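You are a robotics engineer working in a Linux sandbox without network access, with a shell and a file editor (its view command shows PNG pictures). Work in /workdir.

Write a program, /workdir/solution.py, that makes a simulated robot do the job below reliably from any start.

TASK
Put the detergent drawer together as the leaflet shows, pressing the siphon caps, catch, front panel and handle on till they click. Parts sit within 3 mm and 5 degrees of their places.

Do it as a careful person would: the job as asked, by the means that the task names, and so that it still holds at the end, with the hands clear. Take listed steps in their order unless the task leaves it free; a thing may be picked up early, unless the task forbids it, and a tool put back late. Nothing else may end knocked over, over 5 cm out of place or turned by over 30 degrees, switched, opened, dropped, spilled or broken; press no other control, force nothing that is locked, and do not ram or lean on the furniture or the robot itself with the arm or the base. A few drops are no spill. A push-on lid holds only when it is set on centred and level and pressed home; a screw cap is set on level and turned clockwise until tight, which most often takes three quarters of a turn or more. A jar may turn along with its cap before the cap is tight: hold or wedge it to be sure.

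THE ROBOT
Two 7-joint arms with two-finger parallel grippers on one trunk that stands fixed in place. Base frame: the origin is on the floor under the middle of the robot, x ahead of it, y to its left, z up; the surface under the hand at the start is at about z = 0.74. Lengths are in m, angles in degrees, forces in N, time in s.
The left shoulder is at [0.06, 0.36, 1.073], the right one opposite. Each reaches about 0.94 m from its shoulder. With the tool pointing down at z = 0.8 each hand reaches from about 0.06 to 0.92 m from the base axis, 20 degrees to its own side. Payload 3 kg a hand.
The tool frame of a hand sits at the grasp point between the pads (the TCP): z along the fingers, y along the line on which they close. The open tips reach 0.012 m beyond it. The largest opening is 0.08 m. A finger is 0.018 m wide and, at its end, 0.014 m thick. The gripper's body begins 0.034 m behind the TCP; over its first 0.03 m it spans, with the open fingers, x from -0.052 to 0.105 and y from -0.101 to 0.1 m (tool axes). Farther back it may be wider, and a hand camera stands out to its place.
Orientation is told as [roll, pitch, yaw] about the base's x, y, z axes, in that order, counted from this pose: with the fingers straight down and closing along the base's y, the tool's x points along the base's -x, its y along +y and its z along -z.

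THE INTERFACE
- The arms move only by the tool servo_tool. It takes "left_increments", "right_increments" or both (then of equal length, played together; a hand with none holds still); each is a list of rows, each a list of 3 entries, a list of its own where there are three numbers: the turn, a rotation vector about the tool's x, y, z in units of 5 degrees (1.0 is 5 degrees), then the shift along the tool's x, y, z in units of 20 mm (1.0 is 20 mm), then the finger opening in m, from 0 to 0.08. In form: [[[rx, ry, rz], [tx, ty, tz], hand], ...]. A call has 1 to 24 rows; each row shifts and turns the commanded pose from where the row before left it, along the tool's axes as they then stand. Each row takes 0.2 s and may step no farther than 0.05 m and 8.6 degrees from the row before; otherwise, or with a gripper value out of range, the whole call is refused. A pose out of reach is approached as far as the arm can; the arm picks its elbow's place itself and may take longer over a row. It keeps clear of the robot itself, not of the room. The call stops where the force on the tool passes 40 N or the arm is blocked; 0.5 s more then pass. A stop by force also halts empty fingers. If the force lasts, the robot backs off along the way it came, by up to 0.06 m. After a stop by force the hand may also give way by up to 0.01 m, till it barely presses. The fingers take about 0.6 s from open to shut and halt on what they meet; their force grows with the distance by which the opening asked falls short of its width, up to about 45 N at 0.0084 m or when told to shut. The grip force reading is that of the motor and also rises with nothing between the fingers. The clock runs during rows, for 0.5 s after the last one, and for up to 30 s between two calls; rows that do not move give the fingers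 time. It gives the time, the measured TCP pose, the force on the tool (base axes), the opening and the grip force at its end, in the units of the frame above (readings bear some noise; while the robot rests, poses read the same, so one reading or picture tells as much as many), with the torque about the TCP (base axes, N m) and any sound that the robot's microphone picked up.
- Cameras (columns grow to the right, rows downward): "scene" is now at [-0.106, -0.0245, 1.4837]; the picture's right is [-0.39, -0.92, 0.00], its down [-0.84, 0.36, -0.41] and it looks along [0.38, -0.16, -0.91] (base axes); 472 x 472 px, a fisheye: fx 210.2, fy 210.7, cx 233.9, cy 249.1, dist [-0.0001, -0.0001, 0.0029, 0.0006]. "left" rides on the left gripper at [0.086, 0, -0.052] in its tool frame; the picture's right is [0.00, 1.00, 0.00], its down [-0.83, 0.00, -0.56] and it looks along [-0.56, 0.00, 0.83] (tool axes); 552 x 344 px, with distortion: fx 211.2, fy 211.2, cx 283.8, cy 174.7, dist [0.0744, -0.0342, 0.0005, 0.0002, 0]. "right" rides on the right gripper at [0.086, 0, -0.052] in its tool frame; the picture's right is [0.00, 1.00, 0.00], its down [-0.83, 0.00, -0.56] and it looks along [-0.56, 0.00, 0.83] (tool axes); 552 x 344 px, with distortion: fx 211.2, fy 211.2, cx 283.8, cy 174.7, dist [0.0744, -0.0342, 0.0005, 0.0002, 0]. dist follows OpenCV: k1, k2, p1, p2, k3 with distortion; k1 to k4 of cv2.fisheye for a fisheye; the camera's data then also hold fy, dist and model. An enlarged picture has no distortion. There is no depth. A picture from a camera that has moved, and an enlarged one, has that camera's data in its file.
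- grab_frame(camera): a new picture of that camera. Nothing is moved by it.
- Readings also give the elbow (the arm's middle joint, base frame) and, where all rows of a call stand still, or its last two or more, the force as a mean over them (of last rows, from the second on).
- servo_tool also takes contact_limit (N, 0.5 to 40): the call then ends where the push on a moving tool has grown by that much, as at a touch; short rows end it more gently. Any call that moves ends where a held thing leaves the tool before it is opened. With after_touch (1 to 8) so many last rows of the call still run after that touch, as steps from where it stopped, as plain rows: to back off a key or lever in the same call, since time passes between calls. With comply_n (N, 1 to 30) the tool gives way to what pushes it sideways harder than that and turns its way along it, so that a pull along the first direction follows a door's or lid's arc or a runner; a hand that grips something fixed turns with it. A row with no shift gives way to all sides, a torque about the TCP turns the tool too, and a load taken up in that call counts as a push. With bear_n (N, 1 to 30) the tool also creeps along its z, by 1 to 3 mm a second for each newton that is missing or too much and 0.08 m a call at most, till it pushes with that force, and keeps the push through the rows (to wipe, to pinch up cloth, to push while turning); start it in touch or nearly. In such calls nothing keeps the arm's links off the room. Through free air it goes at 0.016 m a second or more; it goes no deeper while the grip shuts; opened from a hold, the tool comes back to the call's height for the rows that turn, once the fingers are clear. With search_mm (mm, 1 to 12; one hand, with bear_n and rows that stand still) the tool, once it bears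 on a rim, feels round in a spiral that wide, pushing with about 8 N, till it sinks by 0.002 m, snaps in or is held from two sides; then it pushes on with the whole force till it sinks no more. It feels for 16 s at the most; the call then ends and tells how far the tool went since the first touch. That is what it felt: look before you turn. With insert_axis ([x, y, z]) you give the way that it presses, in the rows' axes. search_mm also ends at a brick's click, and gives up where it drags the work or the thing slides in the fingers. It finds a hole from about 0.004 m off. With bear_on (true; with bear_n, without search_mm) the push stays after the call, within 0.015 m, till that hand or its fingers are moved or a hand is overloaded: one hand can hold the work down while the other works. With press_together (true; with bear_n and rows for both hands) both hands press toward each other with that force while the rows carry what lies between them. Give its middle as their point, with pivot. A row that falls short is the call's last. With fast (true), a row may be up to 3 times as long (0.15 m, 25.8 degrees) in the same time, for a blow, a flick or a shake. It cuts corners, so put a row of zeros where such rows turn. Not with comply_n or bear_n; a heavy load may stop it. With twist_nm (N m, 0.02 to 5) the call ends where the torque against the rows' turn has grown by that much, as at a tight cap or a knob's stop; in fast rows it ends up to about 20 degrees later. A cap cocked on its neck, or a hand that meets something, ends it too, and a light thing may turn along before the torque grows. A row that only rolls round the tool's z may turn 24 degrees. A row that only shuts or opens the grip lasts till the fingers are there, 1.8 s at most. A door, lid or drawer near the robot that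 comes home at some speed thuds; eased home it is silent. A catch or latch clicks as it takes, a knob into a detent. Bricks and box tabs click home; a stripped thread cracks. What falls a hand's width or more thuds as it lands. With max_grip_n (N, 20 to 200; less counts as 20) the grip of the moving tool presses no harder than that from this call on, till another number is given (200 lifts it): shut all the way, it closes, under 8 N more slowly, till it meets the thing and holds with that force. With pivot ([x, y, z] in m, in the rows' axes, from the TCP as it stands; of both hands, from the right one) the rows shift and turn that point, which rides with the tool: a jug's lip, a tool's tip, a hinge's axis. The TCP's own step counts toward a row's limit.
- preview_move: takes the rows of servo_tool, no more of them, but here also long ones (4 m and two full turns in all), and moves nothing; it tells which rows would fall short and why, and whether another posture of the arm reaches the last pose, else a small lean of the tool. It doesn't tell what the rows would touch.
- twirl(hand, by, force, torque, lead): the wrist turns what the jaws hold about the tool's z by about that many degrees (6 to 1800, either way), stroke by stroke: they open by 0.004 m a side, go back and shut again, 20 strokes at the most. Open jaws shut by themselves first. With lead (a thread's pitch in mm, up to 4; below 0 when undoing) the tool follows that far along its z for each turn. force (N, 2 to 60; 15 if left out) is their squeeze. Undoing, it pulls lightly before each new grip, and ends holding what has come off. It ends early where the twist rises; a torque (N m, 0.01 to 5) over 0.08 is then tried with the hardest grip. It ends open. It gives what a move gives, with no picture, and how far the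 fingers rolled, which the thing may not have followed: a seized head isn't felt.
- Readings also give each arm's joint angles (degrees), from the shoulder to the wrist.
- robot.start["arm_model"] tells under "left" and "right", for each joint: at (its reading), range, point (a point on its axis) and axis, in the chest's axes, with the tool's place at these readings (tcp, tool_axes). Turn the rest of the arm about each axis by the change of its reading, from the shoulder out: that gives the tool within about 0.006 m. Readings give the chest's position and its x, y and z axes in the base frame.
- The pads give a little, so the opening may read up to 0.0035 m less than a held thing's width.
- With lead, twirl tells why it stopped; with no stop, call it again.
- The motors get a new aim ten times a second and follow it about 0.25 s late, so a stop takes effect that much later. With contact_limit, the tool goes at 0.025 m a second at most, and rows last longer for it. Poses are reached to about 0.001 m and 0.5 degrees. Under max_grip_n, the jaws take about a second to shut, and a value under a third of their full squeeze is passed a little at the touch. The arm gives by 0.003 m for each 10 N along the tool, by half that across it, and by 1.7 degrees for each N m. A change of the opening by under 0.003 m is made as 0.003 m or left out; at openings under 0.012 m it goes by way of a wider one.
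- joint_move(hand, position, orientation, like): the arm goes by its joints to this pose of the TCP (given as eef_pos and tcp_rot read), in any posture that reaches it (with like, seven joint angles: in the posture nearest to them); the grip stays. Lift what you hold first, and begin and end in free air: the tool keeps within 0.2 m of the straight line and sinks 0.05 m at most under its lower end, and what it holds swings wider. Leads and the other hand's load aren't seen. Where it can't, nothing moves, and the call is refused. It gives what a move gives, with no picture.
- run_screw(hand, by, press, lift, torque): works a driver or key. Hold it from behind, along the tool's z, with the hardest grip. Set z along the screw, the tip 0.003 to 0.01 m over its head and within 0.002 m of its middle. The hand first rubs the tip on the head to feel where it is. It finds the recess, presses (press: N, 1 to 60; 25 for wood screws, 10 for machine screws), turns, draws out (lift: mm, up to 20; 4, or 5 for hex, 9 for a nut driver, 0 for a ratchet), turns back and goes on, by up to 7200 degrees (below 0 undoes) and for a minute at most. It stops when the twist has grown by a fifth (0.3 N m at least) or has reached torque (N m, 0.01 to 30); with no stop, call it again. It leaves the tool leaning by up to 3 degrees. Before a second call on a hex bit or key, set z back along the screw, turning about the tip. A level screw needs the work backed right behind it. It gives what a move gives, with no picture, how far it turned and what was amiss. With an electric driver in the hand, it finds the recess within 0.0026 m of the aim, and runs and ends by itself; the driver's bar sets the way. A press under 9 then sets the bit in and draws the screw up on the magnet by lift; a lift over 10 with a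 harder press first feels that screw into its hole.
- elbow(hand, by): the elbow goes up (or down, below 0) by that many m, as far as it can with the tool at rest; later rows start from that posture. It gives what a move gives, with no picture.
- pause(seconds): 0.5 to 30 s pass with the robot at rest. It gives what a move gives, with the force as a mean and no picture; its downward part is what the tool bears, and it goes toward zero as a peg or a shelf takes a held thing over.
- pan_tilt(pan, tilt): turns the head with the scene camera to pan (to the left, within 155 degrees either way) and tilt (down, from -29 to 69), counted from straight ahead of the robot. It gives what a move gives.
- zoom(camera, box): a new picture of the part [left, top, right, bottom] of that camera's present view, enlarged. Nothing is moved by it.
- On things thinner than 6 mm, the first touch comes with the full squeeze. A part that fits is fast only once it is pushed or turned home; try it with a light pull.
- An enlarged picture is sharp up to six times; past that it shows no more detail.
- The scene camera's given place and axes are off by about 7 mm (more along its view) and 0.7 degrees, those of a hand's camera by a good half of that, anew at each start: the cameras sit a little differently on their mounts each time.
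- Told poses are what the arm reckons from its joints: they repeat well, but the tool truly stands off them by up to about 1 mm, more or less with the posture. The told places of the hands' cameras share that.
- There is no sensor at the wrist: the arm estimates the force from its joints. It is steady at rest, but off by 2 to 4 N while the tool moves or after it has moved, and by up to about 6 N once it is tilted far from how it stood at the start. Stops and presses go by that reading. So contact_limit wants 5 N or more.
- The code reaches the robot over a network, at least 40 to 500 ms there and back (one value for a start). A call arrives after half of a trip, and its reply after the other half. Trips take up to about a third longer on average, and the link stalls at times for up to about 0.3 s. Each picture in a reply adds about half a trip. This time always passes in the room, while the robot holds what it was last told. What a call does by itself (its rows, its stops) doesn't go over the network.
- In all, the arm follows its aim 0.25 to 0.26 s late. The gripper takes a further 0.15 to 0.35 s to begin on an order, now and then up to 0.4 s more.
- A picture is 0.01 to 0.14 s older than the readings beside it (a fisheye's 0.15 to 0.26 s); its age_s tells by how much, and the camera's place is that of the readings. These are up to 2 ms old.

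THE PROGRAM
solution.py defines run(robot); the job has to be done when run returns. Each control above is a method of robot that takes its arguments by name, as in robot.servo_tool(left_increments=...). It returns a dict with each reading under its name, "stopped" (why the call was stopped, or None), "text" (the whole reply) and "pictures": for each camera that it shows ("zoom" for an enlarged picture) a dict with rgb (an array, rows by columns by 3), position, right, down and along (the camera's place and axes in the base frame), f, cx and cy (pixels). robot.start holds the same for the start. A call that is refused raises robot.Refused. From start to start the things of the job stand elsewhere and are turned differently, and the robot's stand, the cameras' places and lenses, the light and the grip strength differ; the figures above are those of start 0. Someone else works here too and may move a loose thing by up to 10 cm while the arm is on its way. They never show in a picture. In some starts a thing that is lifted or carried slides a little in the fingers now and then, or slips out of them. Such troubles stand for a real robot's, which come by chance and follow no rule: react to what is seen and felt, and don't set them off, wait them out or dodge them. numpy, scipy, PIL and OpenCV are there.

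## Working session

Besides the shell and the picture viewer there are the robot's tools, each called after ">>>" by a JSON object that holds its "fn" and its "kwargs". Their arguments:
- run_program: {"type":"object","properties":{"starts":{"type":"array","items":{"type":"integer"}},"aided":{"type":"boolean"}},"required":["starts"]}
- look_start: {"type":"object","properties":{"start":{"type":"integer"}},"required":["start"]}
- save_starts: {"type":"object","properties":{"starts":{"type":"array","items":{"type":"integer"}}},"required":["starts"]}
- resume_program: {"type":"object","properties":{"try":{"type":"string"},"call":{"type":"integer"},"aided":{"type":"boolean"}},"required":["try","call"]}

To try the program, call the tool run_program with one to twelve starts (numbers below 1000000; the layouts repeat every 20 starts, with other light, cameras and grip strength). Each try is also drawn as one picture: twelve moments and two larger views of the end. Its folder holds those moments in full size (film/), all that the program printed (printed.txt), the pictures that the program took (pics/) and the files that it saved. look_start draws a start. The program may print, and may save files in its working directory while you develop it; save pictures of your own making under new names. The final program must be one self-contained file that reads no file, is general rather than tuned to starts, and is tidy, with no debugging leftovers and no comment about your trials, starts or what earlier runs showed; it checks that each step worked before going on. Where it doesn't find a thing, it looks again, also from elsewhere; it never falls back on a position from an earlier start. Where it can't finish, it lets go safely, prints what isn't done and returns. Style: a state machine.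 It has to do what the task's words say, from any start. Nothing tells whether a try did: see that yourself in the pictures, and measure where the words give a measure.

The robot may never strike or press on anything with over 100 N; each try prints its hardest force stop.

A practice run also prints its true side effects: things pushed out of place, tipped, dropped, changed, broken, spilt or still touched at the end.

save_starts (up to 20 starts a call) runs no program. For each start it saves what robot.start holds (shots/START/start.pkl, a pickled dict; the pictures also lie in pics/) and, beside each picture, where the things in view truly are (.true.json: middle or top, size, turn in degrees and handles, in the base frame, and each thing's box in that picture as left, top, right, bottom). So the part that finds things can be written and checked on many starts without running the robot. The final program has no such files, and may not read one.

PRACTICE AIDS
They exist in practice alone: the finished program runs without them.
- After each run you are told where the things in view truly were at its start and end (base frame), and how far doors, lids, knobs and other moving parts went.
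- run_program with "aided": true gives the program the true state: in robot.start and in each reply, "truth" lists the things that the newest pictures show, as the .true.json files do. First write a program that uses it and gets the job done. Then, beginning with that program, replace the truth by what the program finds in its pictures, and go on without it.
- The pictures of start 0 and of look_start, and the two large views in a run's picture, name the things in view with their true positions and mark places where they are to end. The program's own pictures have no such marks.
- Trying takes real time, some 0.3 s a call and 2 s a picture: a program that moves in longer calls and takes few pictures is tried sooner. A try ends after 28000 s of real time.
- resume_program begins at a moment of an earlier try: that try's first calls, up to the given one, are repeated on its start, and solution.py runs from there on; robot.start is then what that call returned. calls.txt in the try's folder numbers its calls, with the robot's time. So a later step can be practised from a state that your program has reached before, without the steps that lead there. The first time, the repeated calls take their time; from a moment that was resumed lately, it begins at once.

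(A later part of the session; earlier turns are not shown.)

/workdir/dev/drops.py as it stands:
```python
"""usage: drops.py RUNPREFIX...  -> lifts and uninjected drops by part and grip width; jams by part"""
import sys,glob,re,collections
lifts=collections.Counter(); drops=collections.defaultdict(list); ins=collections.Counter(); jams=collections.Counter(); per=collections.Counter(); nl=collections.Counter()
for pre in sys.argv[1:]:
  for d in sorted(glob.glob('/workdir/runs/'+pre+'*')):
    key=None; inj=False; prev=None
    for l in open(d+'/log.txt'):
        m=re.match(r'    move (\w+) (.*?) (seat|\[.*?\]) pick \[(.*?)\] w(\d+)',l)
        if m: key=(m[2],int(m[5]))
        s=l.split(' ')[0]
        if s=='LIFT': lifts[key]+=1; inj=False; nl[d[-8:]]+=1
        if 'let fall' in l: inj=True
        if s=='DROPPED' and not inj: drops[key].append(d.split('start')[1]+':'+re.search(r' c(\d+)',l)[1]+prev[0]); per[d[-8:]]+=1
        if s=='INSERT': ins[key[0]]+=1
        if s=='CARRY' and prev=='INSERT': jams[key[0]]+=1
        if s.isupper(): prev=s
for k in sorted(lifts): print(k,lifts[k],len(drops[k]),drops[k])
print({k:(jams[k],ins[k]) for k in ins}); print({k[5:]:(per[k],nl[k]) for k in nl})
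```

```bash
cd /workdir; python3 dev/summ.py 034; python3 dev/drops.py 034; for r in 161 163 165 160; do echo $r; grep -E "find insert|move (left|right) |^    then|DROPPED insert|PUT_DOWN|! (let|not|no)" runs/034_start$r/log.txt | sed 's/truth.*\], \(.*\))\]/T \1/; s/\[[0-9, ]*\] \[[0-9. -]*\]//; s/array//' | cut -c1-150; done
```

```text
034_start160 END t408 calls 170 views 39 cpu 72 real 391 
    | long c0: SURVEY(c0)  | insert c22:p<R>aglc[let fall 5/10] DROPPED(c31)  SEARCH(c32) [level]p<R>Dp<R>D PUTDOWN(c68)  SEARCH(c72) [level]p<R>D DROPPED(c96)  SEARCH(c97) [askew]p<R>Dp<R>aglc[let fall 9/14] DROPPED(c132)  SEARCH(c133) [level]Rok | None c167:p FIN(c167) 
034_start161 END t1135 calls 457 views 97 cpu 169 real 1017 
    | long c0: SURVEY(c0)  | insert c19:p<R>ap<R>aglc[let fall 18/28] DROPPED(c35)  SEARCH(c36) [level]p<R>Dp<R>D PUTDOWN(c69)  SEARCH(c73) [level]p<R>Dp<R>D PUTDOWN(c108)  SEARCH(c112) [level]p<R>Dp<R>D PUTDOWN(c147)  SEARCH(c151) [level]p<R>Dp<R>D PUTDOWN(c187)  SEARCH(c191) [level]p<R>Dp<R>D PUTDOWN(c227)  SEARCH(c231) [level]p<R>Dp<R>D PUTDOWN(c266)  SEARCH(c270) [level]p<R>Dp<R>D PUTDOWN(c308)  SEARCH(c312) [level]p<R>Dp<R>D PUTDOWN(c349)  SEARCH(c353) [level]p<R>Dp<R>Dp<R>aglc[thud][let fall 19/26] DROPPED(c402)  SEARCH(c403) [level]p<R>aglc[let fall 4/11] DROPPED(c424)  SEARCH(c425) [level]Rok | None c455:p FIN(c455) 
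034_start163 END t688 calls 279 views 66 cpu 116 real 632 
    | long c0: SURVEY(c0)  | insert c21:p<R>aglc[thud][let fall 3/18] DROPPED(c29)  SEARCH(c30) [level]p<R>aglc[thud][let fall 3/16] DROPPED(c50)  SEARCH(c51) [not found] SURVEY(c64) p<R>ag[missed w0.0]p<R>ag[missed w0.0]p<R>Dp<R>Dp<R>aglc[let fall 8/16] DROPPED(c123)  SEARCH(c124) [level]p<R>aglc[thud] DROPPED(c147)  SEARCH(c148) [level]p<R>Dp<R>D PUTDOWN(c179)  SEARCH(c183) [level]p<R>aglc[thud] DROPPED(c202)  SEARCH(c203) [askew]p<R>Dp<R>aglc DROPPED(c238)  SEARCH(c239) [level]p<R>aglcAIcAIPok | None c277:p FIN(c277) 
034_start164 END t258 calls 106 views 28 cpu 54 real 251 
    | long c0: SURVEY(c0)  | insert c22:p<R>aglc[thud][let fall 4/14] DROPPED(c30)  SEARCH(c31) [level]p<R>aglc[thud][let fall 7/15] DROPPED(c51)  SEARCH(c52) [askew]p<R>aglc DROPPED(c72)  SEARCH(c73) [level]Rok | None c103:p FIN(c103) 
034_start165 END t708 calls 280 views 64 cpu 115 real 658 
    | long c0: SURVEY(c0)  | insert c33:p<R>aglc[let fall 21/24] DROPPED(c43)  SEARCH(c44) [in shell]p<R>Dp<R>aglc DROPPED(c81)  SEARCH(c83) [level]p<R>Dp<R>Dp<R>ap<R>aglc[let fall 9/14] DROPPED(c130)  SEARCH(c131) [in shell]p<R>Dp<R>Dp<R>a SEARCH(c170) [level]p<R>Dp<R>Dp<R>a SEARCH(c211) [level]p<R>aglc[thud] DROPPED(c233)  SEARCH(c234) [askew]p<R>DRok | None c277:p FIN(c277) 
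034_start177 END t154 calls 72 views 20 cpu 24 real 152 
    | long c0: SURVEY(c0)  | insert c18:p<R>a SURVEY(c22) p<L>DRok | None c67:p FIN(c67) [J]
034_start197 END t154 calls 59 views 17 cpu 33 real 154 
    | long c0: SURVEY(c0)  | insert c18:p<L> DRAG(c18)  SEARCH(c26) [level]Lok | None c56:p FIN(c56) 
034_start217 END t151 calls 61 views 17 cpu 32 real 160 
    | long c0: SURVEY(c0)  | insert c18:p<L> DRAG(c18)  SEARCH(c26) [level]Lok | None c57:p FIN(c57) 
('insert', 3) 1 0 []
('insert', 4) 21 1 ['163:238C']
('insert', 64) 40 6 ['160:96S', '163:147C', '163:202C', '164:72C', '165:81C', '165:233C']
{'insert': (1, 9)}
{'160': (1, 7), '161': (0, 22), '163': (3, 12), '164': (1, 4), '165': (2, 13), '177': (0, 2), '197': (0, 1), '217': (0, 1)}
161
    move right insert seat pick [588.0 -228.0 798.0 | 180.0 0.0 -20.0] w4 cost 0.0 early 0
    move right insert seat pick [662.2 -233.2 798.1 | -180.0 0.0 -18.4] w4 cost 0.0 early 0
    ! let fall 18/28
DROPPED insert c35 t81 v10
    find insert  ('[543.2 -275.0 792.2 | 180.0 31.8 -142.1]', ([ 556., -265.,  767.]), 'tilt 148') T -142.0, 149
    move right insert [524.0 -585.0 770.0 | -0.0 88.5 30.0] pick [571.9 -252.6 793.3 | 180.0 -28.2 -142.1] w64 cost 3.8 early 0
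    move right insert [548.7 -572.3 742.6 | 0.0 5.0 60.0] pick [542.8 -574.2 801.4 | -180.0 -43.5 -150.0] w64 cost 7.1 early 0
PUT_DOWN insert c69 t163 v18
    find insert  ('[631.6 -487.1 792.4 | -180.0 31.7 45.1]', ([ 620., -498.,  767.]), 'tilt 148') T -135.0, 149
    move right insert [584.0 -585.0 770.0 | -0.0 88.5 30.0] pick [605.9 -512.8 793.4 | 180.0 28.3 -135.0] w64 cost 3.4 early 0
    move right insert [608.7 -572.3 742.6 | 0.0 5.0 60.0] pick [602.8 -574.2 801.4 | -180.0 -43.5 -150.0] w64 cost 7.1 early 0
PUT_DOWN insert c108 t260 v26
    find insert  ('[630.3 -488.6 792.4 | -180.0 31.7 45.2]', ([ 619., -500.,  767.]), 'tilt 148') T 45.0, 149
    move right insert [584.0 -585.0 770.0 | -0.0 88.5 30.0] pick [604.7 -514.3 793.3 | 180.0 28.3 -134.9] w64 cost 3.4 early 0
    move right insert [608.7 -572.3 742.6 | 0.0 5.0 60.0] pick [602.8 -574.2 801.4 | -180.0 -43.5 -150.0] w64 cost 7.1 early 0
PUT_DOWN insert c147 t358 v34
    find insert  ('[631.5 -487.8 792.3 | -180.0 31.7 45.0]', ([ 620., -499.,  767.]), 'tilt 148') T -135.0, 149
    move right insert [584.0 -585.0 770.0 | -0.0 88.5 30.0] pick [605.8 -513.5 793.3 | 180.0 28.3 -135.0] w64 cost 3.4 early 0
    move right insert [608.7 -572.3 742.6 | 0.0 5.0 60.0] pick [602.8 -574.2 801.4 | -180.0 -43.5 -150.0] w64 cost 7.1 early 0
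PUT_DOWN insert c187 t460 v42
    find insert  ('[632.3 -487.2 792.4 | -180.0 31.7 45.1]', ([ 621., -498.,  767.]), 'tilt 148') T 45.0, 149
    move right insert [584.0 -585.0 770.0 | -0.0 88.5 30.0] pick [606.7 -513.0 793.4 | 180.0 28.3 -134.9] w64 cost 3.4 early 0
    move right insert [608.7 -572.3 742.6 | 0.0 5.0 60.0] pick [602.8 -574.2 801.4 | -180.0 -43.5 -150.0] w64 cost 7.1 early 0
PUT_DOWN insert c227 t563 v50
    find insert  ('[630.1 -487.7 792.4 | -180.0 31.7 45.4]', ([ 619., -499.,  767.]), 'tilt 148') T -135.0, 149
    move right insert [584.0 -585.0 770.0 | -0.0 88.5 30.0] pick [604.6 -513.6 793.4 | 180.0 28.3 -134.6] w64 cost 3.4 early 0
    move right insert [608.7 -572.3 742.6 | 0.0 5.0 60.0] pick [602.8 -574.2 801.4 | -180.0 -43.5 -150.0] w64 cost 7.1 early 0
PUT_DOWN insert c266 t659 v58
    find insert  ('[630.5 -489.1 792.4 | -180.0 31.7 45.2]', ([ 619., -500.,  767.]), 'tilt 148') T 45.0, 149
    move right insert [584.0 -585.0 770.0 | -0.0 88.5 30.0] pick [604.9 -514.9 793.4 | 180.0 28.3 -134.8] w64 cost 3.4 early 0
    move right insert [608.7 -572.3 742.6 | 0.0 5.0 60.0] pick [602.8 -574.2 801.4 | -180.0 -43.5 -150.0] w64 cost 7.1 early 0
PUT_DOWN insert c308 t764 v66
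    find insert  ('[631.6 -488.0 792.4 | -180.0 31.7 45.3]', ([ 621., -499.,  767.]), 'tilt 148') T -135.0, 149
    move right insert [584.0 -585.0 770.0 | -0.0 88.5 30.0] pick [606.1 -513.8 793.4 | 180.0 28.3 -134.7] w64 cost 3.4 early 0
    move right insert [608.7 -572.3 742.6 | 0.0 5.0 60.0] pick [602.8 -574.2 801.4 | -180.0 -43.5 -150.0] w64 cost 7.1 early 0
PUT_DOWN insert c349 t868 v74
    find insert  ('[629.9 -487.8 792.4 | -180.0 31.7 45.5]', ([ 619., -499.,  767.]), 'tilt 148') T 45.0, 149
    move right insert [584.0 -585.0 770.0 | -0.0 88.5 30.0] pick [604.5 -513.7 793.4 | 180.0 28.3 -134.5] w64 cost 3.4 early 0
    move right insert [608.7 -572.3 742.6 | 0.0 5.0 60.0] pick [602.8 -574.2 801.4 | -180.0 -43.5 -150.0] w64 cost 7.1 early 0
    move right insert seat pick [610.0 -570.0 798.0 | 180.0 0.0 -30.0] w4 cost 0.0 early 0
    ! let fall 19/26
DROPPED insert c402 t998 v83
    find insert  ('[521.5 -202.2 740.9 | 0.0 0.0 125.5]', ([ 521., -202.,  771.]), 'tilt 0') T -55.0, 0
    move right insert seat pick [521.5 -202.2 798.9 | -180.0 -0.0 -144.5] w4 cost 0.0 early 0
    ! let fall 4/11
DROPPED insert c424 t1054 v88
    find insert  ('[514.5 -188.8 740.9 | 0.0 -0.0 127.9]', ([ 515., -189.,  771.]), 'tilt 0') T -52.0, 0
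    move right insert seat pick [514.6 -188.9 798.9 | 180.0 -0.0 -142.1] w4 cost 0.0 early 0
163
    move right insert seat pick [720.9 -286.6 798.0 | -180.0 0.0 -90.0] w4 cost 0.0 early 0
    ! let fall 3/18
DROPPED insert c29 t74 v9
    find insert  ('[709.7 -302.7 740.7 | -0.0 0.0 165.2]', ([ 710., -303.,  771.]), 'tilt 0') T -15.0, 0
    move right insert seat pick [709.7 -302.7 798.7 | -180.0 0.0 -104.8] w4 cost 0.0 early 0
    ! let fall 3/16
DROPPED insert c50 t129 v14
    find insert  False T 121.0, 90
    ! not found
    move right insert [636.0 -525.0 770.0 | -0.0 88.5 -150.0] pick [871.6 -384.0 774.4 | 178.4 15.0 -150.4] w3 cost 1.3 early 0
    move right insert [636.0 -525.0 770.0 | -0.0 88.5 -150.0] pick [874.9 -383.4 774.7 | 178.5 15.0 -149.2] w3 cost 4.4 early 0
    move right insert [636.0 -525.0 770.0 | -0.0 88.5 -150.0] pick [873.4 -383.7 777.2 | 178.3 37.5 -151.1] w3 cost 5.4 early 0
    move right insert [580.0 -540.0 740.0 | 0.0 0.0 60.0] pick [617.5 -535.7 801.7 | 180.0 36.0 -150.0] w64 cost 6.8 early 0
    move right insert seat pick [580.0 -540.0 798.0 | -180.0 -0.0 150.0] w4 cost 0.0 early 0
    ! let fall 8/16
DROPPED insert c123 t286 v29
    find insert  ('[487.0 -253.5 792.2 | -180.0 31.8 -156.7]', ([ 502., -247.,  767.]), 'tilt 148') T -157.0, 149
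    move right insert [554.0 -555.0 770.0 | -0.0 88.5 30.0] pick [520.4 -239.1 793.2 | 180.0 28.2 23.3] w64 cost 3.6 early 0
DROPPED insert c147 t357 v34
    find insert  ('[727.7 -545.2 792.3 | -180.0 31.6 -12.0]', ([ 712., -542.,  767.]), 'tilt 148') T 168.0, 149
    move right insert [595.0 -566.0 770.0 | -0.0 88.5 60.0] pick [693.0 -537.8 793.6 | 180.0 13.4 168.0] w64 cost 4.2 early 0
    move right insert [578.7 -542.3 742.6 | 0.0 5.0 60.0] pick [605.8 -547.2 801.4 | -180.0 -43.5 -120.0] w64 cost 6.9 early 0
PUT_DOWN insert c179 t438 v42
    find insert  ('[661.6 -488.1 792.4 | 180.0 31.7 45.2]', ([ 650., -499.,  767.]), 'tilt 148') T 45.0, 149
    move right insert [584.0 -555.0 770.0 | -0.0 88.5 30.0] pick [636.0 -513.9 793.4 | -180.0 28.3 -134.7] w64 cost 3.2 early 0
DROPPED insert c202 t502 v47
    find insert  ('[494.5 -559.2 772.2 | -132.1 -89.2 -62.1]', ([ 524., -567.,  772.]), 'tilt 91') T -14.0, 90
    move right insert [580.0 -540.0 740.0 | 0.0 0.0 0.0] pick [516.5 -565.1 802.9 | -179.2 45.5 -13.7] w64 cost 6.9 early 0
    move right insert seat pick [580.0 -540.0 798.0 | -180.0 0.0 -90.0] w4 cost 0.0 early 0
DROPPED insert c238 t592 v54
    find insert  ('[471.2 -114.5 740.6 | 0.1 -0.0 48.5]', ([ 471., -114.,  771.]), 'tilt 0') T -132.0, 0
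    move right insert seat pick [471.2 -114.5 798.6 | 180.0 -0.1 138.5] w4 cost 0.0 early 0
165
    move right insert seat pick [611.3 -351.3 798.0 | 180.0 0.0 -80.0] w4 cost 0.1 early 0
    ! let fall 21/24
DROPPED insert c43 t114 v13
    find insert  ('[542.8 -106.0 796.6 | 179.9 30.8 48.5]', ([ 533., -118.,  771.]), 'tilt 149') T -132.0, 149
    move right insert [655.0 -386.0 770.0 | -0.0 88.5 60.0] pick [519.0 -132.9 797.2 | -179.9 21.7 -131.4] w64 cost 5.6 early 0
    move right insert [671.3 -362.3 742.6 | 0.0 5.0 120.0] pick [665.8 -367.2 801.4 | -180.0 -43.5 -120.0] w64 cost 7.3 early 0
DROPPED insert c81 t210 v20
    find insert  ('[636.3 -311.5 792.6 | 180.0 31.7 -56.3]', ([ 628., -298.,  767.]), 'tilt 148') T 124.0, 149
    move right insert [655.0 -386.0 770.0 | -0.0 88.5 60.0] pick [616.1 -281.3 793.5 | 180.0 -28.3 -56.3] w64 cost 3.6 early 0
    move right insert [671.3 -362.3 742.6 | 0.0 5.0 120.0] pick [665.8 -367.2 801.4 | -180.0 -43.5 -120.0] w64 cost 7.3 early 0
    move right insert seat pick [670.0 -360.0 798.0 | -180.0 0.0 -150.0] w4 cost 0.1 early 0
    move right insert seat pick [686.2 -374.4 798.3 | -180.0 0.0 -158.1] w4 cost 0.1 early 0
    ! let fall 9/14
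DROPPED insert c130 t323 v30
    find insert  ('[506.9 -174.9 796.6 | -179.9 30.9 -148.0]', ([ 520., -167.,  771.]), 'tilt 149') T 32.0, 149
    move right insert [655.0 -386.0 770.0 | -0.0 88.5 60.0] pick [537.8 -155.6 797.1 | -179.9 -29.1 -148.1] w64 cost 3.9 early 0
    move right insert [671.3 -362.3 742.6 | 0.0 5.0 120.0] pick [665.8 -367.2 801.4 | -180.0 -43.5 -120.0] w64 cost 7.2 early 0
    move right insert seat pick [670.0 -360.0 798.0 | -180.0 0.0 -150.0] w4 cost 0.1 early 0
    find insert  ('[679.6 -254.2 792.4 | 180.0 31.7 93.0]', ([ 680., -270.,  767.]), 'tilt 148') T 93.0, 149
    move right insert [655.0 -386.0 770.0 | -0.0 88.5 60.0] pick [681.5 -290.5 793.4 | -180.0 28.3 -87.0] w64 cost 3.6 early 0
    move right insert [671.3 -362.3 742.6 | 0.0 5.0 120.0] pick [665.8 -367.2 801.4 | -180.0 -43.5 -120.0] w64 cost 7.2 early 0
    move right insert seat pick [670.0 -360.0 798.0 | -180.0 0.0 -150.0] w4 cost 0.1 early 0
    find insert  ('[668.9 -259.1 792.5 | 179.9 31.7 98.8]', ([ 671., -275.,  767.]), 'tilt 148') T -81.0, 149
    move right insert [655.0 -386.0 770.0 | -0.0 88.5 60.0] pick [674.5 -295.0 793.5 | -179.9 28.3 -81.1] w64 cost 3.6 early 0
DROPPED insert c233 t596 v53
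    find insert  ('[789.4 -521.7 772.8 | 136.2 89.5 -138.9]', ([ 792., -492.,  773.]), 'tilt 90') T -81.0, 90
    move right insert [671.3 -362.3 742.6 | 0.0 5.0 120.0] pick [791.5 -499.2 803.5 | 179.5 -45.4 -94.7] w64 cost 7.7 early 0
    move right insert seat pick [670.0 -360.0 798.0 | -180.0 0.0 -150.0] w4 cost 0.1 early 0
160
    move right insert seat pick [727.3 -229.6 798.0 | 180.0 -0.0 -160.0] w4 cost 0.0 early 0
    ! let fall 5/10
DROPPED insert c31 t79 v9
    find insert  ('[635.8 -293.7 792.2 | 180.0 31.7 116.5]', ([ 643., -308.,  767.]), 'tilt 148') T 117.0, 149
    move right insert [595.0 -326.0 770.0 | -0.0 88.5 60.0] pick [652.0 -326.2 793.1 | -180.0 28.3 -63.5] w64 cost 3.4 early 0
    move right insert [610.0 -302.6 742.6 | 0.0 5.0 90.0] pick [605.8 -307.2 801.4 | -180.0 -43.5 -120.0] w64 cost 7.1 early 0
PUT_DOWN insert c68 t170 v17
    find insert  ('[580.2 -395.8 792.1 | 180.0 31.7 89.7]', ([ 580., -412.,  767.]), 'tilt 148') T -90.0, 149
    move right insert [565.0 -506.0 770.0 | -0.0 88.5 60.0] pick [580.0 -432.1 793.1 | -180.0 28.3 -90.3] w64 cost 3.2 early 0
DROPPED insert c96 t242 v23
    find insert  ('[546.1 -492.5 772.3 | -174.3 -89.2 55.4]', ([ 561., -466.,  772.]), 'tilt 91') T 61.0, 90
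    move right insert [578.7 -482.3 742.6 | 0.0 -5.0 -120.0] pick [557.2 -472.4 802.9 | 179.9 -45.8 -118.8] w64 cost 7.2 early 0
    move right insert seat pick [580.0 -480.0 798.0 | 180.0 0.0 150.0] w4 cost 0.0 early 0
    ! let fall 9/14
DROPPED insert c132 t320 v30
    find insert  ('[595.3 -201.1 740.5 | -0.0 -0.0 72.5]', ([ 595., -201.,  770.]), 'tilt 0') T -108.0, 0
    move right insert seat pick [595.3 -201.1 798.5 | -180.0 -0.0 -17.5] w4 cost 0.0 early 0
```

```bash
cd /workdir && ls && ls src dev && wc -l src/*
```

```text
dev
pics
runs
shots
solution.py
src
start0
dev:
build.py
cal0.py
cal1.pkl
cal1.py
cal2.pkl
core.py
drops.py
ed.py
exp1.py
exp1_data.py
exp2.py
exp3.py
exp4.py
exp5.py
fake.py
inhand.py
inject.py
insert_only.py
log.py
lost.sh
meas.py
mont.py
one_step.py
over.py
pic.py
plates_only.py
replay.py
res.sh
resume.py
resume_at.txt
resume_test.py
small_only.py
src_016
src_019
src_021
src_022b
src_029
src_030
src_033
summ.py
survey_cal.pkl
t_cal.py
t_cant.py
t_case.py
t_clues.py
t_find.py
t_lost.py
t_lost2.py
t_lost3.py
t_plan.py
t_search.py
t_tint.py
t_why.py
t_world.py
worlds
xlib.py

src:
00_head.py
10_geometry.py
20_parts.py
25_kinds.py
30_views.py
35_finding.py
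37_search.py
40_arms.py
50_world.py
60_planner.py
70_job.py
    23 src/00_head.py
   159 src/10_geometry.py
   129 src/20_parts.py
    96 src/25_kinds.py
   309 src/30_views.py
   164 src/35_finding.py
   140 src/37_search.py
   256 src/40_arms.py
   187 src/50_world.py
   516 src/60_planner.py
   456 src/70_job.py
  2435 total
Panel needs the wall trick (jams on wall top at 48).
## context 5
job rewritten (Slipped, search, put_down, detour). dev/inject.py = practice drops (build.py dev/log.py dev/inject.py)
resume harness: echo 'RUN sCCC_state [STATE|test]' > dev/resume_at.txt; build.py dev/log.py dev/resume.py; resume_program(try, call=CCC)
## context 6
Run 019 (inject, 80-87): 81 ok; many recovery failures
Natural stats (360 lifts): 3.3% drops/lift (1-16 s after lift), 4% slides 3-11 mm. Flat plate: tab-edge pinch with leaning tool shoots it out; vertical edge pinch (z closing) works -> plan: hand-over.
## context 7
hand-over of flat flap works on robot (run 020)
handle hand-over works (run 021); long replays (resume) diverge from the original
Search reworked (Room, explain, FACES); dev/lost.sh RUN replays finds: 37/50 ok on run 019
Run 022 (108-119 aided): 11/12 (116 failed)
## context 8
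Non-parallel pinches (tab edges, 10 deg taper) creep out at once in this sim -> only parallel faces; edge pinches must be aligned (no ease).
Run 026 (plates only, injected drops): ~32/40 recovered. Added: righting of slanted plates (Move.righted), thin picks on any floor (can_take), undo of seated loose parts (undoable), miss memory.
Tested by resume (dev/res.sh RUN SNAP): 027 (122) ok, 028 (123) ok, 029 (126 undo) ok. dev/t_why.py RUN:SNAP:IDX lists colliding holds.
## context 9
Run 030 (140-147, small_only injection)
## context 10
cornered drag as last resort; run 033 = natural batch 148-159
```

```bash
cd /workdir && cat src/70_job.py
```

```text
# ---------------------------------------------------------------- the job

# Points of view for a survey, for the left hand (mirrored for the right): position, yaw and pitch.
STATIONS = [((0.62, 0.22, 1.08), 0, 25), ((0.70, 0.28, 1.08), -70, 15),
            ((0.58, 0.42, 1.02), 20, 25), ((0.44, 0.2, 1.04), 0, 15),
            ((0.74, 0.4, 1.0), -20, 10), ((0.5, 0.3, 1.14), -45, 20)]
# Sideways offsets (mm) that are tried in turn when a part meets a rim instead of going in.
RETRIES = [(0, 0), (0, 0), (0.9, 0.5), (-0.9, -0.5), (0.9, -0.5), (-0.9, 0.5), (1.8, 0), (-1.8, 0), (0, 1.2), (0, -1.2)]
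MOST_VISITS, MOST_SURVEYS = 30, 6       # for each step of the leaflet


class Job:
    """The state machine. Each state is a method that returns the next one."""

    def __init__(self, robot):
        self.rig, self.world = Rig(robot), World()
        self.planner, self.visits = Planner(self.rig, self.world), collections.Counter()
        self.move, self.calibrated, self.jams, self.clicks = None, False, 0, 0

    def run(self, state):
        while state:
            self.visits[state, self.step] += 1
            if self.visits[state, self.step] > (MOST_SURVEYS if state == self.survey else MOST_VISITS):
                state = self.give_up
            try:
                state = state()
            except Slipped:
                state = self.dropped
            except self.rig.robot.Refused as refusal:
                print("Refused:", refusal)
                state = None if state == self.give_up else self.survey

    @property
    def step(self):
        return next((step for step in self.world.steps if not step.done), None)

    @property
    def moved(self):
        """The step whose part the present move takes; None if it takes the shell."""
        return next((step for step in self.world.steps if step.part is self.move.body), None)

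    @property
    def missing(self):
        """A step whose part is missing and can still be searched for, or None."""
        return next((step for step in self.world.steps if step.part is None and step.places), None)

    @property
    def needs_click(self):
        return self.step.kind.bite > 0 and self.rig.clicks == self.clicks

    # ---- shared actions

    def rise(self, arm):
        """Goes straight up till the hand is well clear of everything."""
        arm.glide(raised(arm.aim, max(0.0, 0.06 - self.planner.headroom(arm, arm.aim))))

    def travel(self, arm, goal):
        """Goes to the goal through free air, after sending the other arm away if it is in the way.
        Returns why it was stopped, or None."""
        other = self.rig.other(arm)
        if arm.drift() > 40:
            self.rise(arm)
            arm.unfold(arm.aim)
        if goal is not arm.parking and self.planner.crowds(arm, self.planner.route(arm, goal)):
            self.travel(other, other.parking)
        stopped = arm.play(self.planner.route(arm, goal))
        if stopped == "fell short" and self.planner.headroom(arm, arm.pose) > -0.01:
            arm.unfold(arm.parking)
            stopped = arm.play(self.planner.route(arm, goal))
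        if not stopped and arm.drift() > 20:
            self.rig.call("elbow", hand=arm.name, by=0.3)
        return stopped

    def close_on(self, move):
        """Goes in and shuts the fingers. Returns whether they hold something of the right width."""
        arm = move.arm
        arm.opening = move.opening
        arm.home_in(move.tool(0.045))
        if any(arm.lower(move.tool(back), 8, 5 * MM) > 2.5 * MM for back in dict.fromkeys((move.tuck, 0.0))):
            return False
        if self.moved and self.moved.kind.is_plate and gap(move.ease, np.eye(4))[1] > 1:
            arm.grip(move.width + 11 * MM)
            arm.play([move.righted(share)[1] for share in np.linspace(0.1, 1, 10)], contact_limit=15)
            move.body.pose, move.ease = move.righted(1)[0], np.eye(4)
        arm.grip(0)
        return max(SHUT, move.width - 7 * MM) < arm.width < move.width + 4 * MM

    def release(self):
        """Opens the fingers and draws them clear."""
        arm = self.move.arm
        arm.load = None
        arm.grip(self.move.opening)
        out = arm.aim @ shift(z=-tuck_under(self.move.body, arm.aim, arm.opening))
        arm.play(arm.between(arm.aim, out, 0.015) + arm.between(out, backed(out, HOVER), 0.015))

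    def lay_down(self, goal, rest):
        """Lowers the held part from above its goal till it touches, and lets go. It then comes to rest."""
        arm, part = self.move.arm, self.move.body
        arm.lower(raised(goal, -1.5 * MM) @ inv(part.local), 6)
        part.carrier, part.local = None, rest
        self.moved.put(part)
        self.release()

    def look_round(self, target, arms, distances, elevations, views=()):
        """Adds a view of the target by each of the arms in turn, each from a side that is new to it."""
        views = list(views)
        for arm in arms:
            sides = [unit((view.told[:3, 3] - target)[:2]) for view in views if view.lens is arm.lens]

            def fault(eye):
                alike = (unit((eye - target)[:2]) @ side for side in sides)
                return 6 * np.linalg.norm(eye - target) + 2 * max(alike, default=0)
            arm.opening = OPEN
            post = self.planner.vantage(arm, target, distances, elevations, fault, alone=True)
            if post is not None and not self.travel(arm, post):
                views.append(arm.look())
        return views

    def observe(self, arm, target, part):
        """An enlarged view of the part from across the holding hand's own view, by the other hand; or none."""
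        other, own = self.rig.other(arm), unit((apply(arm.pose, CAMERA_IN_TOOL) - target)[:2])
        points = apply(part.pose, part.shape.points[::max(1, len(part.shape.points) // 40)])
        screens = [arm.hand()] + self.world.leaflet

        def fault(eye):
            hidden = np.any([screen.hides(points, eye) for screen in screens], 0).mean()
            return 3 * (unit((eye - target)[:2]) @ own) ** 2 + 4 * hidden + 3 * np.linalg.norm(eye - target)
        other.opening = OPEN
        post = self.planner.vantage(other, target, (0.3, 0.38, 0.46, 0.56), (18, 26, 36), fault)
        if post is None or (post is not other.aim and self.travel(other, post)):
            return []
        return [other.look(np.vstack([part.corners(), target + box(*[(-0.05, 0.05)] * 2, (-0.07, 0))]))]

    def measure_in_hand(self, views):
        """Fits the held part to the views, allowing for more and more slip. Returns whether it was seen."""
        move, arm, part = self.move, self.move.arm, self.move.body
        guesses = [(1.5, 2, 0), (5, 12, 0), (10, 30, 0)]
        if move.is_thin:
            move.square_up()
        else:
            guesses += [(3, 5, -16), (3, 5, 16)]
        start, found = part.pose, [(0.2, part.pose)]
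        for slip, swing, cant in guesses:
            part.pose = arm.pose @ turn("x", cant) @ inv(arm.pose) @ start
            score = fit(part, views, slide_in(arm.pose, part, slip, swing, move.play + abs(cant) / 4), self.world.known())
            found.append((score - 0.01 * slip - 0.003 * abs(cant), part.pose))
        score, part.pose = max(found, key=lambda entry: entry[0])
        return score > 0.2

    def press_down(self, arm, limits):
        """Presses harder and harder till a click is heard."""
        for limit in limits:
            if self.needs_click:
                arm.lower(raised(arm.aim, -0.018), limit, 1.5 * MM)

    def withdraw(self):
        for arm in self.rig.arms:
            arm.opening = OPEN
            self.travel(arm, arm.parking)

    # ---- states: finding things

    def survey(self):
        """Looks over the table from above, from more and more places till everything is found."""
        views, self.planner.misses = [], []
        for position, yaw, pitch in STATIONS:
            for arm in self.rig.arms:
                arm.opening = arm.opening if arm.load else OPEN
                self.travel(arm, tool_pose(np.multiply(position, (1, arm.side, 1)), yaw * arm.side, pitch))
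            for arm in self.rig.arms:
                views.append(arm.look())
                views[-1].hidden_by += [Body(a.load.shape, a.load.pose) for a in self.rig.arms if a.load]
                if len(views) <= 2 and not self.calibrated:
                    views[-1].learn_cast()
            if len(views) % 4 == 0 and self.world.find_fixtures(views):
                self.world.settle(views, [] if self.calibrated else [arm.lens for arm in self.rig.arms])
                if not self.calibrated:
                    self.world.take_stock(views)
                    if not self.calibrate(views):
                        return self.survey
                if self.world.take_stock(views) or len(views) == 2 * len(STATIONS):
                    return self.carry if any(arm.load for arm in self.rig.arms) else self.plan
        return self.survey

    def calibrate(self, views):
        """Adds close views of the shell from different sides and fits the lenses. Returns whether all agree."""
        left, right = self.rig.arms
        close = self.look_round(self.world.shell.centre(), (left, left, right, right), (0.24, 0.3, 0.38), (40, 60))
        self.calibrated = min(self.world.settle(views + close, [left.lens, right.lens])) > 0.22
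        if not self.calibrated:
            left.lens.error, right.lens.error = np.zeros((2, 7))
        return self.calibrated

    def dropped(self):
        """The part has left the fingers."""
        self.world.lose(self.moved)
        self.move.arm.load = None
        self.rise(self.move.arm)
        return self.search

    def search(self):
        """Looks for a missing part from close by and from all sides."""
        step = self.missing
        place = np.r_[step.places[0].centre()[:2], TABLE + 0.02]
        near = min(self.rig.arms, key=lambda arm: arm.distance_to(place))
        views = self.look_round(place, [near] * 4, (0.24, 0.3, 0.38), (50, 70))
        if not self.world.confirm(views, place):
            return self.survey
        del step.places[0]
        return self.plan if views and self.world.find(step, views, place) else self.survey

    # ---- states: taking and carrying

    def plan(self):
        if self.step is None:
            return self.finish
        if self.missing:
            return self.search
        if self.step.part is None:
            return self.survey
        if self.step.part.carrier is self.world.shell and not self.step.askew:
            return self.push
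        self.move, self.jams = self.planner.plan(self.world.stray() or self.step), 0
        if self.move is None:
            return self.survey
        self.world.steps.sort(key=lambda step: (step.picture, not step.done, step is not self.moved))
        return self.approach if self.move.width else self.drag

    def approach(self):
        """Hovers over the thing and looks whether it is where it was thought to be."""
        move, world, step = self.move, self.world, self.moved
        move.arm.opening = OPEN
        if self.travel(move.arm, move.tool(HOVER)):
            return self.survey
        before, view = move.tool(), move.arm.look()
        fixture = move.body.carrier if step else world.shell
        if fixture and not world.sight(fixture, [view]):
            return self.survey
        if step and not world.examine(step, view):
            world.lose(step)
            return self.search
        if step and step.doubtful and len(step.views) < 3:
            step.views = self.look_round(move.body.centre(), [move.arm] * 2, (0.22, 0.3), (45, 60), step.views)
            return self.plan
        distance, angle = gap(before, move.tool())
        unmoved = distance < 0.012 and angle < 14
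        roomy = can_take(move.body, move.tool(), move.opening, world.obstacles(), self.planner.limits.margin - 1.5 * MM)
        return self.grasp if unmoved and roomy else self.plan

    def grasp(self):
        tool = self.move.tool()
        if self.close_on(self.move):
            return self.lift if self.moved else self.slide
        self.planner.misses.append(tool)
        self.release()
        if self.moved and self.moved.askew:
            self.world.lose(self.moved)
        return self.plan

    def slide(self):
        """Slides the shell over the table to where the hands can work on it."""
        arm, shell = self.move.arm, self.world.shell
        hold, start = inv(shell.pose) @ arm.aim, shell.pose
        yaw, way = heading(inv(start) @ self.move.goal), (self.move.goal - start)[:3, 3]
        count = int(max(np.linalg.norm(way) / 0.008, abs(yaw) / 3)) + 1
        arm.play([shift(*way * s) @ start @ turn("z", yaw * s) @ hold for s in np.arange(1, count + 1) / count])
        there = arm.pose @ inv(hold)
        shell.pose = on_table(*there[:2, 3], heading(there))
        self.world.forget_views()
        self.release()
        return self.plan if self.world.sight(shell, [arm.look()]) else self.survey

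    def drag(self):
        """Draws a part out into the open under the shut fingertips."""
        move, arm = self.move, self.move.arm
        arm.opening = 0.0
        if not self.travel(arm, move.tool(HOVER)):
            arm.lower(move.tool(-0.015), 6, 5 * MM)
            arm.glide(move.goal @ inv(move.body.pose) @ arm.aim, 0.008, bear_n=6)
            arm.aim, move.body.pose = arm.pose, move.goal
            arm.glide(raised(arm.aim, HOVER), 0.015)
        self.world.lose(self.moved)
        return self.search

    def lift(self):
        move, arm, part = self.move, self.move.arm, self.move.body
        local = move.ease @ inv(arm.pose) @ part.pose
        part.carrier, part.local = arm, shift(y=-(local @ move.hold)[1, 3]) @ local
        arm.load, self.clicks = part, self.rig.clicks
        self.moved.pushes, self.moved.askew, self.moved.done = 0, False, False
        self.world.forget_views()
        if arm.glide(raised(arm.aim, 0.04), 0.008):
            self.world.lose(self.moved)
            self.release()
            return self.search
        return self.carry

    def carry(self):
        """Brings the part to just above its goal."""
        move, rise = self.move, 0.0 if self.move.then else 0.035
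        goal = self.world.shell.pose @ move.rest if move.goal is None else move.goal
        if move.goal is None:
            rise = max(rise, max(body.corners()[:, 2].max() for body in self.world.drawer()) + 9 * MM - goal[2, 3])
        if move.then:
            self.travel(move.then.arm, move.then.arm.parking)
        if self.travel(move.arm, raised(goal, rise) @ inv(move.body.local)):
            return self.survey
        return self.align if move.goal is None else self.hand_over if move.then else self.set_down

    def hand_over(self):
        """The other hand takes the part from the one that holds it out."""
        giver, part = self.move.arm, self.move.body
        take = replace(self.move.then, body=part)
        own = giver.look(part.corners())
        take.arm.opening = OPEN
        if not self.measure_in_hand([own]) or take.arm.glide(take.tool(2 * HOVER)) or take.arm.glide(take.tool(HOVER)):
            return self.put_down
        self.measure_in_hand([own, take.arm.look()])
        giver.load = None
        if clearance(hand_body(take.tool(), take.opening), [giver.hand()]) < 4 * MM or not self.close_on(take):
            take.arm.grip(take.opening)
            take.arm.glide(take.tool(2 * HOVER))
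            giver.load = part
            return self.put_down
        part.ride(None)
        giver.grip(self.move.opening)
        giver.glide(giver.aim @ shift(z=-HOVER), 0.015)
        self.travel(giver, giver.parking)
        self.move = take
        return self.lift

    def set_down(self):
        """Puts the part on the table, to be taken again in another way."""
        move, arm, part = self.move, self.move.arm, self.move.body
        self.measure_in_hand([arm.look(part.corners())])
        if not has_room(move.goal @ inv(part.local), move.opening, self.world.obstacles(), 0.0, 3 * MM):
            return self.put_down
        arm.home_in(raised(move.goal, 0.025) @ inv(part.local))
        self.lay_down(move.goal, move.rest)
        return self.plan

    def put_down(self):
        """Puts down a part that sits badly in the fingers."""
        arm, step, goal = self.move.arm, self.moved, self.planner.open_spot(self.move.arm)
        self.travel(arm, raised(goal, 0.05) @ inv(step.part.local))
        self.lay_down(raised(goal, -0.02), goal)
        self.world.lose(step)
        return self.search

    # ---- states: seating

    def align(self):
        """Measures the shell and the held part together, with both hands' cameras."""
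        arm, part, world = self.move.arm, self.move.body, self.world
        whole, bodies, before = arm.look(), world.known() + [part], part.local
        if not world.sight(world.shell, [whole], [part]):
            return self.survey
        seated = Body(part.shape, world.shell.pose @ self.move.rest)
        views = [arm.look(np.vstack([part.corners(), seated.corners()]))]
        for view in self.observe(arm, part.centre(), part):
            if pin(view, world.shell, spread(1.5, 1.5, 0.2, 0.3), bodies) > 0.22:
                views.append(view)
        if not self.measure_in_hand(views):
            self.jams += 1
            return self.align if self.jams % 2 else self.put_down
        whole.play = views[0].play = 0.2
        adjust({world.shell: spread(1, 0.4, 0.05, 0.5), part: slide_in(arm.pose, part, 1, 1, self.move.play)}, [whole] + views, bodies)
        if not (move := self.planner.reseating(self.step, self.move)):
            return self.put_down
        self.move, (distance, angle) = move, gap(inv(before), inv(part.local))
        return self.insert if distance < 6 * MM and angle < 5 else self.carry

    def insert(self):
        """Lowers the part into its guides, and lifts it again if it meets a rim."""
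        move, arm, kind, shell = self.move, self.move.arm, self.step.kind, self.world.shell
        offset = shell.pose[:3, :2] @ RETRIES[self.jams % len(RETRIES)] * MM
        goal = way = shift(*offset) @ shell.pose @ move.rest @ inv(move.body.local)
        arm.home_in(raised(goal, arm.aim[2, 3] - goal[2, 3]))
        for back, height in kind.detour:
            way = shift(*shell.pose[:3, 1] * back * MM) @ goal
            if arm.lower(raised(way, height * MM), 8) > 1.5 * MM:
                break
        depth = move.early or -2.5 * MM
        height = arm.lower(raised(way, depth), 8) + depth
        if height < max(kind.bite * MM, move.early + 2.5 * MM):
            return self.let_go if move.early else self.press
        self.jams += 1
        arm.glide(raised(arm.aim, kind.entry * MM + 8 * MM - height), 0.008)
        return self.carry if self.jams < len(RETRIES) else self.put_down

    def press(self):
        self.press_down(self.move.arm, (20, 31))
        return self.let_go

    def let_go(self):
        part = self.move.body
        part.carrier, part.local = self.world.shell, self.move.rest
        self.release()
        return self.push if self.needs_click else self.check

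    def check(self):
        """Looks whether the part sits in its place."""
        arm, step, world = self.move.arm, self.step, self.world
        arm.grip(OPEN)
        view = arm.look()
        if not world.sight(world.shell, [view]):
            return self.survey
        seen = Body(step.part.shape, step.part.pose)
        score = fit(seen, [view], spread(0.7, 0.7, 0.7, 1), world.known(but=[step.part]))
        distance, angle = gap(seen.pose, step.part.pose)
        step.done = score > 0.25 and distance < 3 * MM and angle < 4
        return self.plan

    def push(self):
        """Presses the part home with the shut fingertips, and feels whether it stands as high as it should."""
        step, kind = self.step, self.step.kind
        if not (move := self.planner.pushing(step)):
            return self.give_up
        arm, goal = move.arm, move.tool()
        crown = apply(step.part.pose, np.array(kind.crown) * MM)
        goal[:3, 3] = crown - goal[:3, 2] * TIP
        goal = raised(goal, crown[2] - hand_body(goal, 0.0, False).corners()[:, 2].min())
        arm.opening = 0.0
        if self.travel(arm, raised(goal, 0.05)) or arm.home_in(raised(goal, 0.05)):
            return self.survey
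        if arm.lower(raised(goal, -6 * MM), 8) > 3 * MM:
            self.press_down(arm, (20, 31, 38))
        level = abs(arm.pose[2, 3] - goal[2, 3]) < 3 * MM
        arm.glide(raised(arm.aim, HOVER), 0.015)
        step.pushes += 1
        step.done = level and (not self.needs_click or step.pushes > 1)
        if not step.done:
            self.world.lose(step)
        return self.plan

    # ---- states: the end

    def finish(self):
        self.withdraw()
        print("The drawer is put together.")

    def give_up(self):
        """Puts down what a hand holds, withdraws and tells what is not done."""
        print("Not done:", ", ".join(step.name for step in self.world.steps if not step.done))
        if self.move and self.move.arm.load:
            with contextlib.suppress(Slipped):
                self.put_down()
            self.move.arm.load = None
        self.withdraw()


def run(robot):
    job = Job(robot)
    job.run(job.survey)
```

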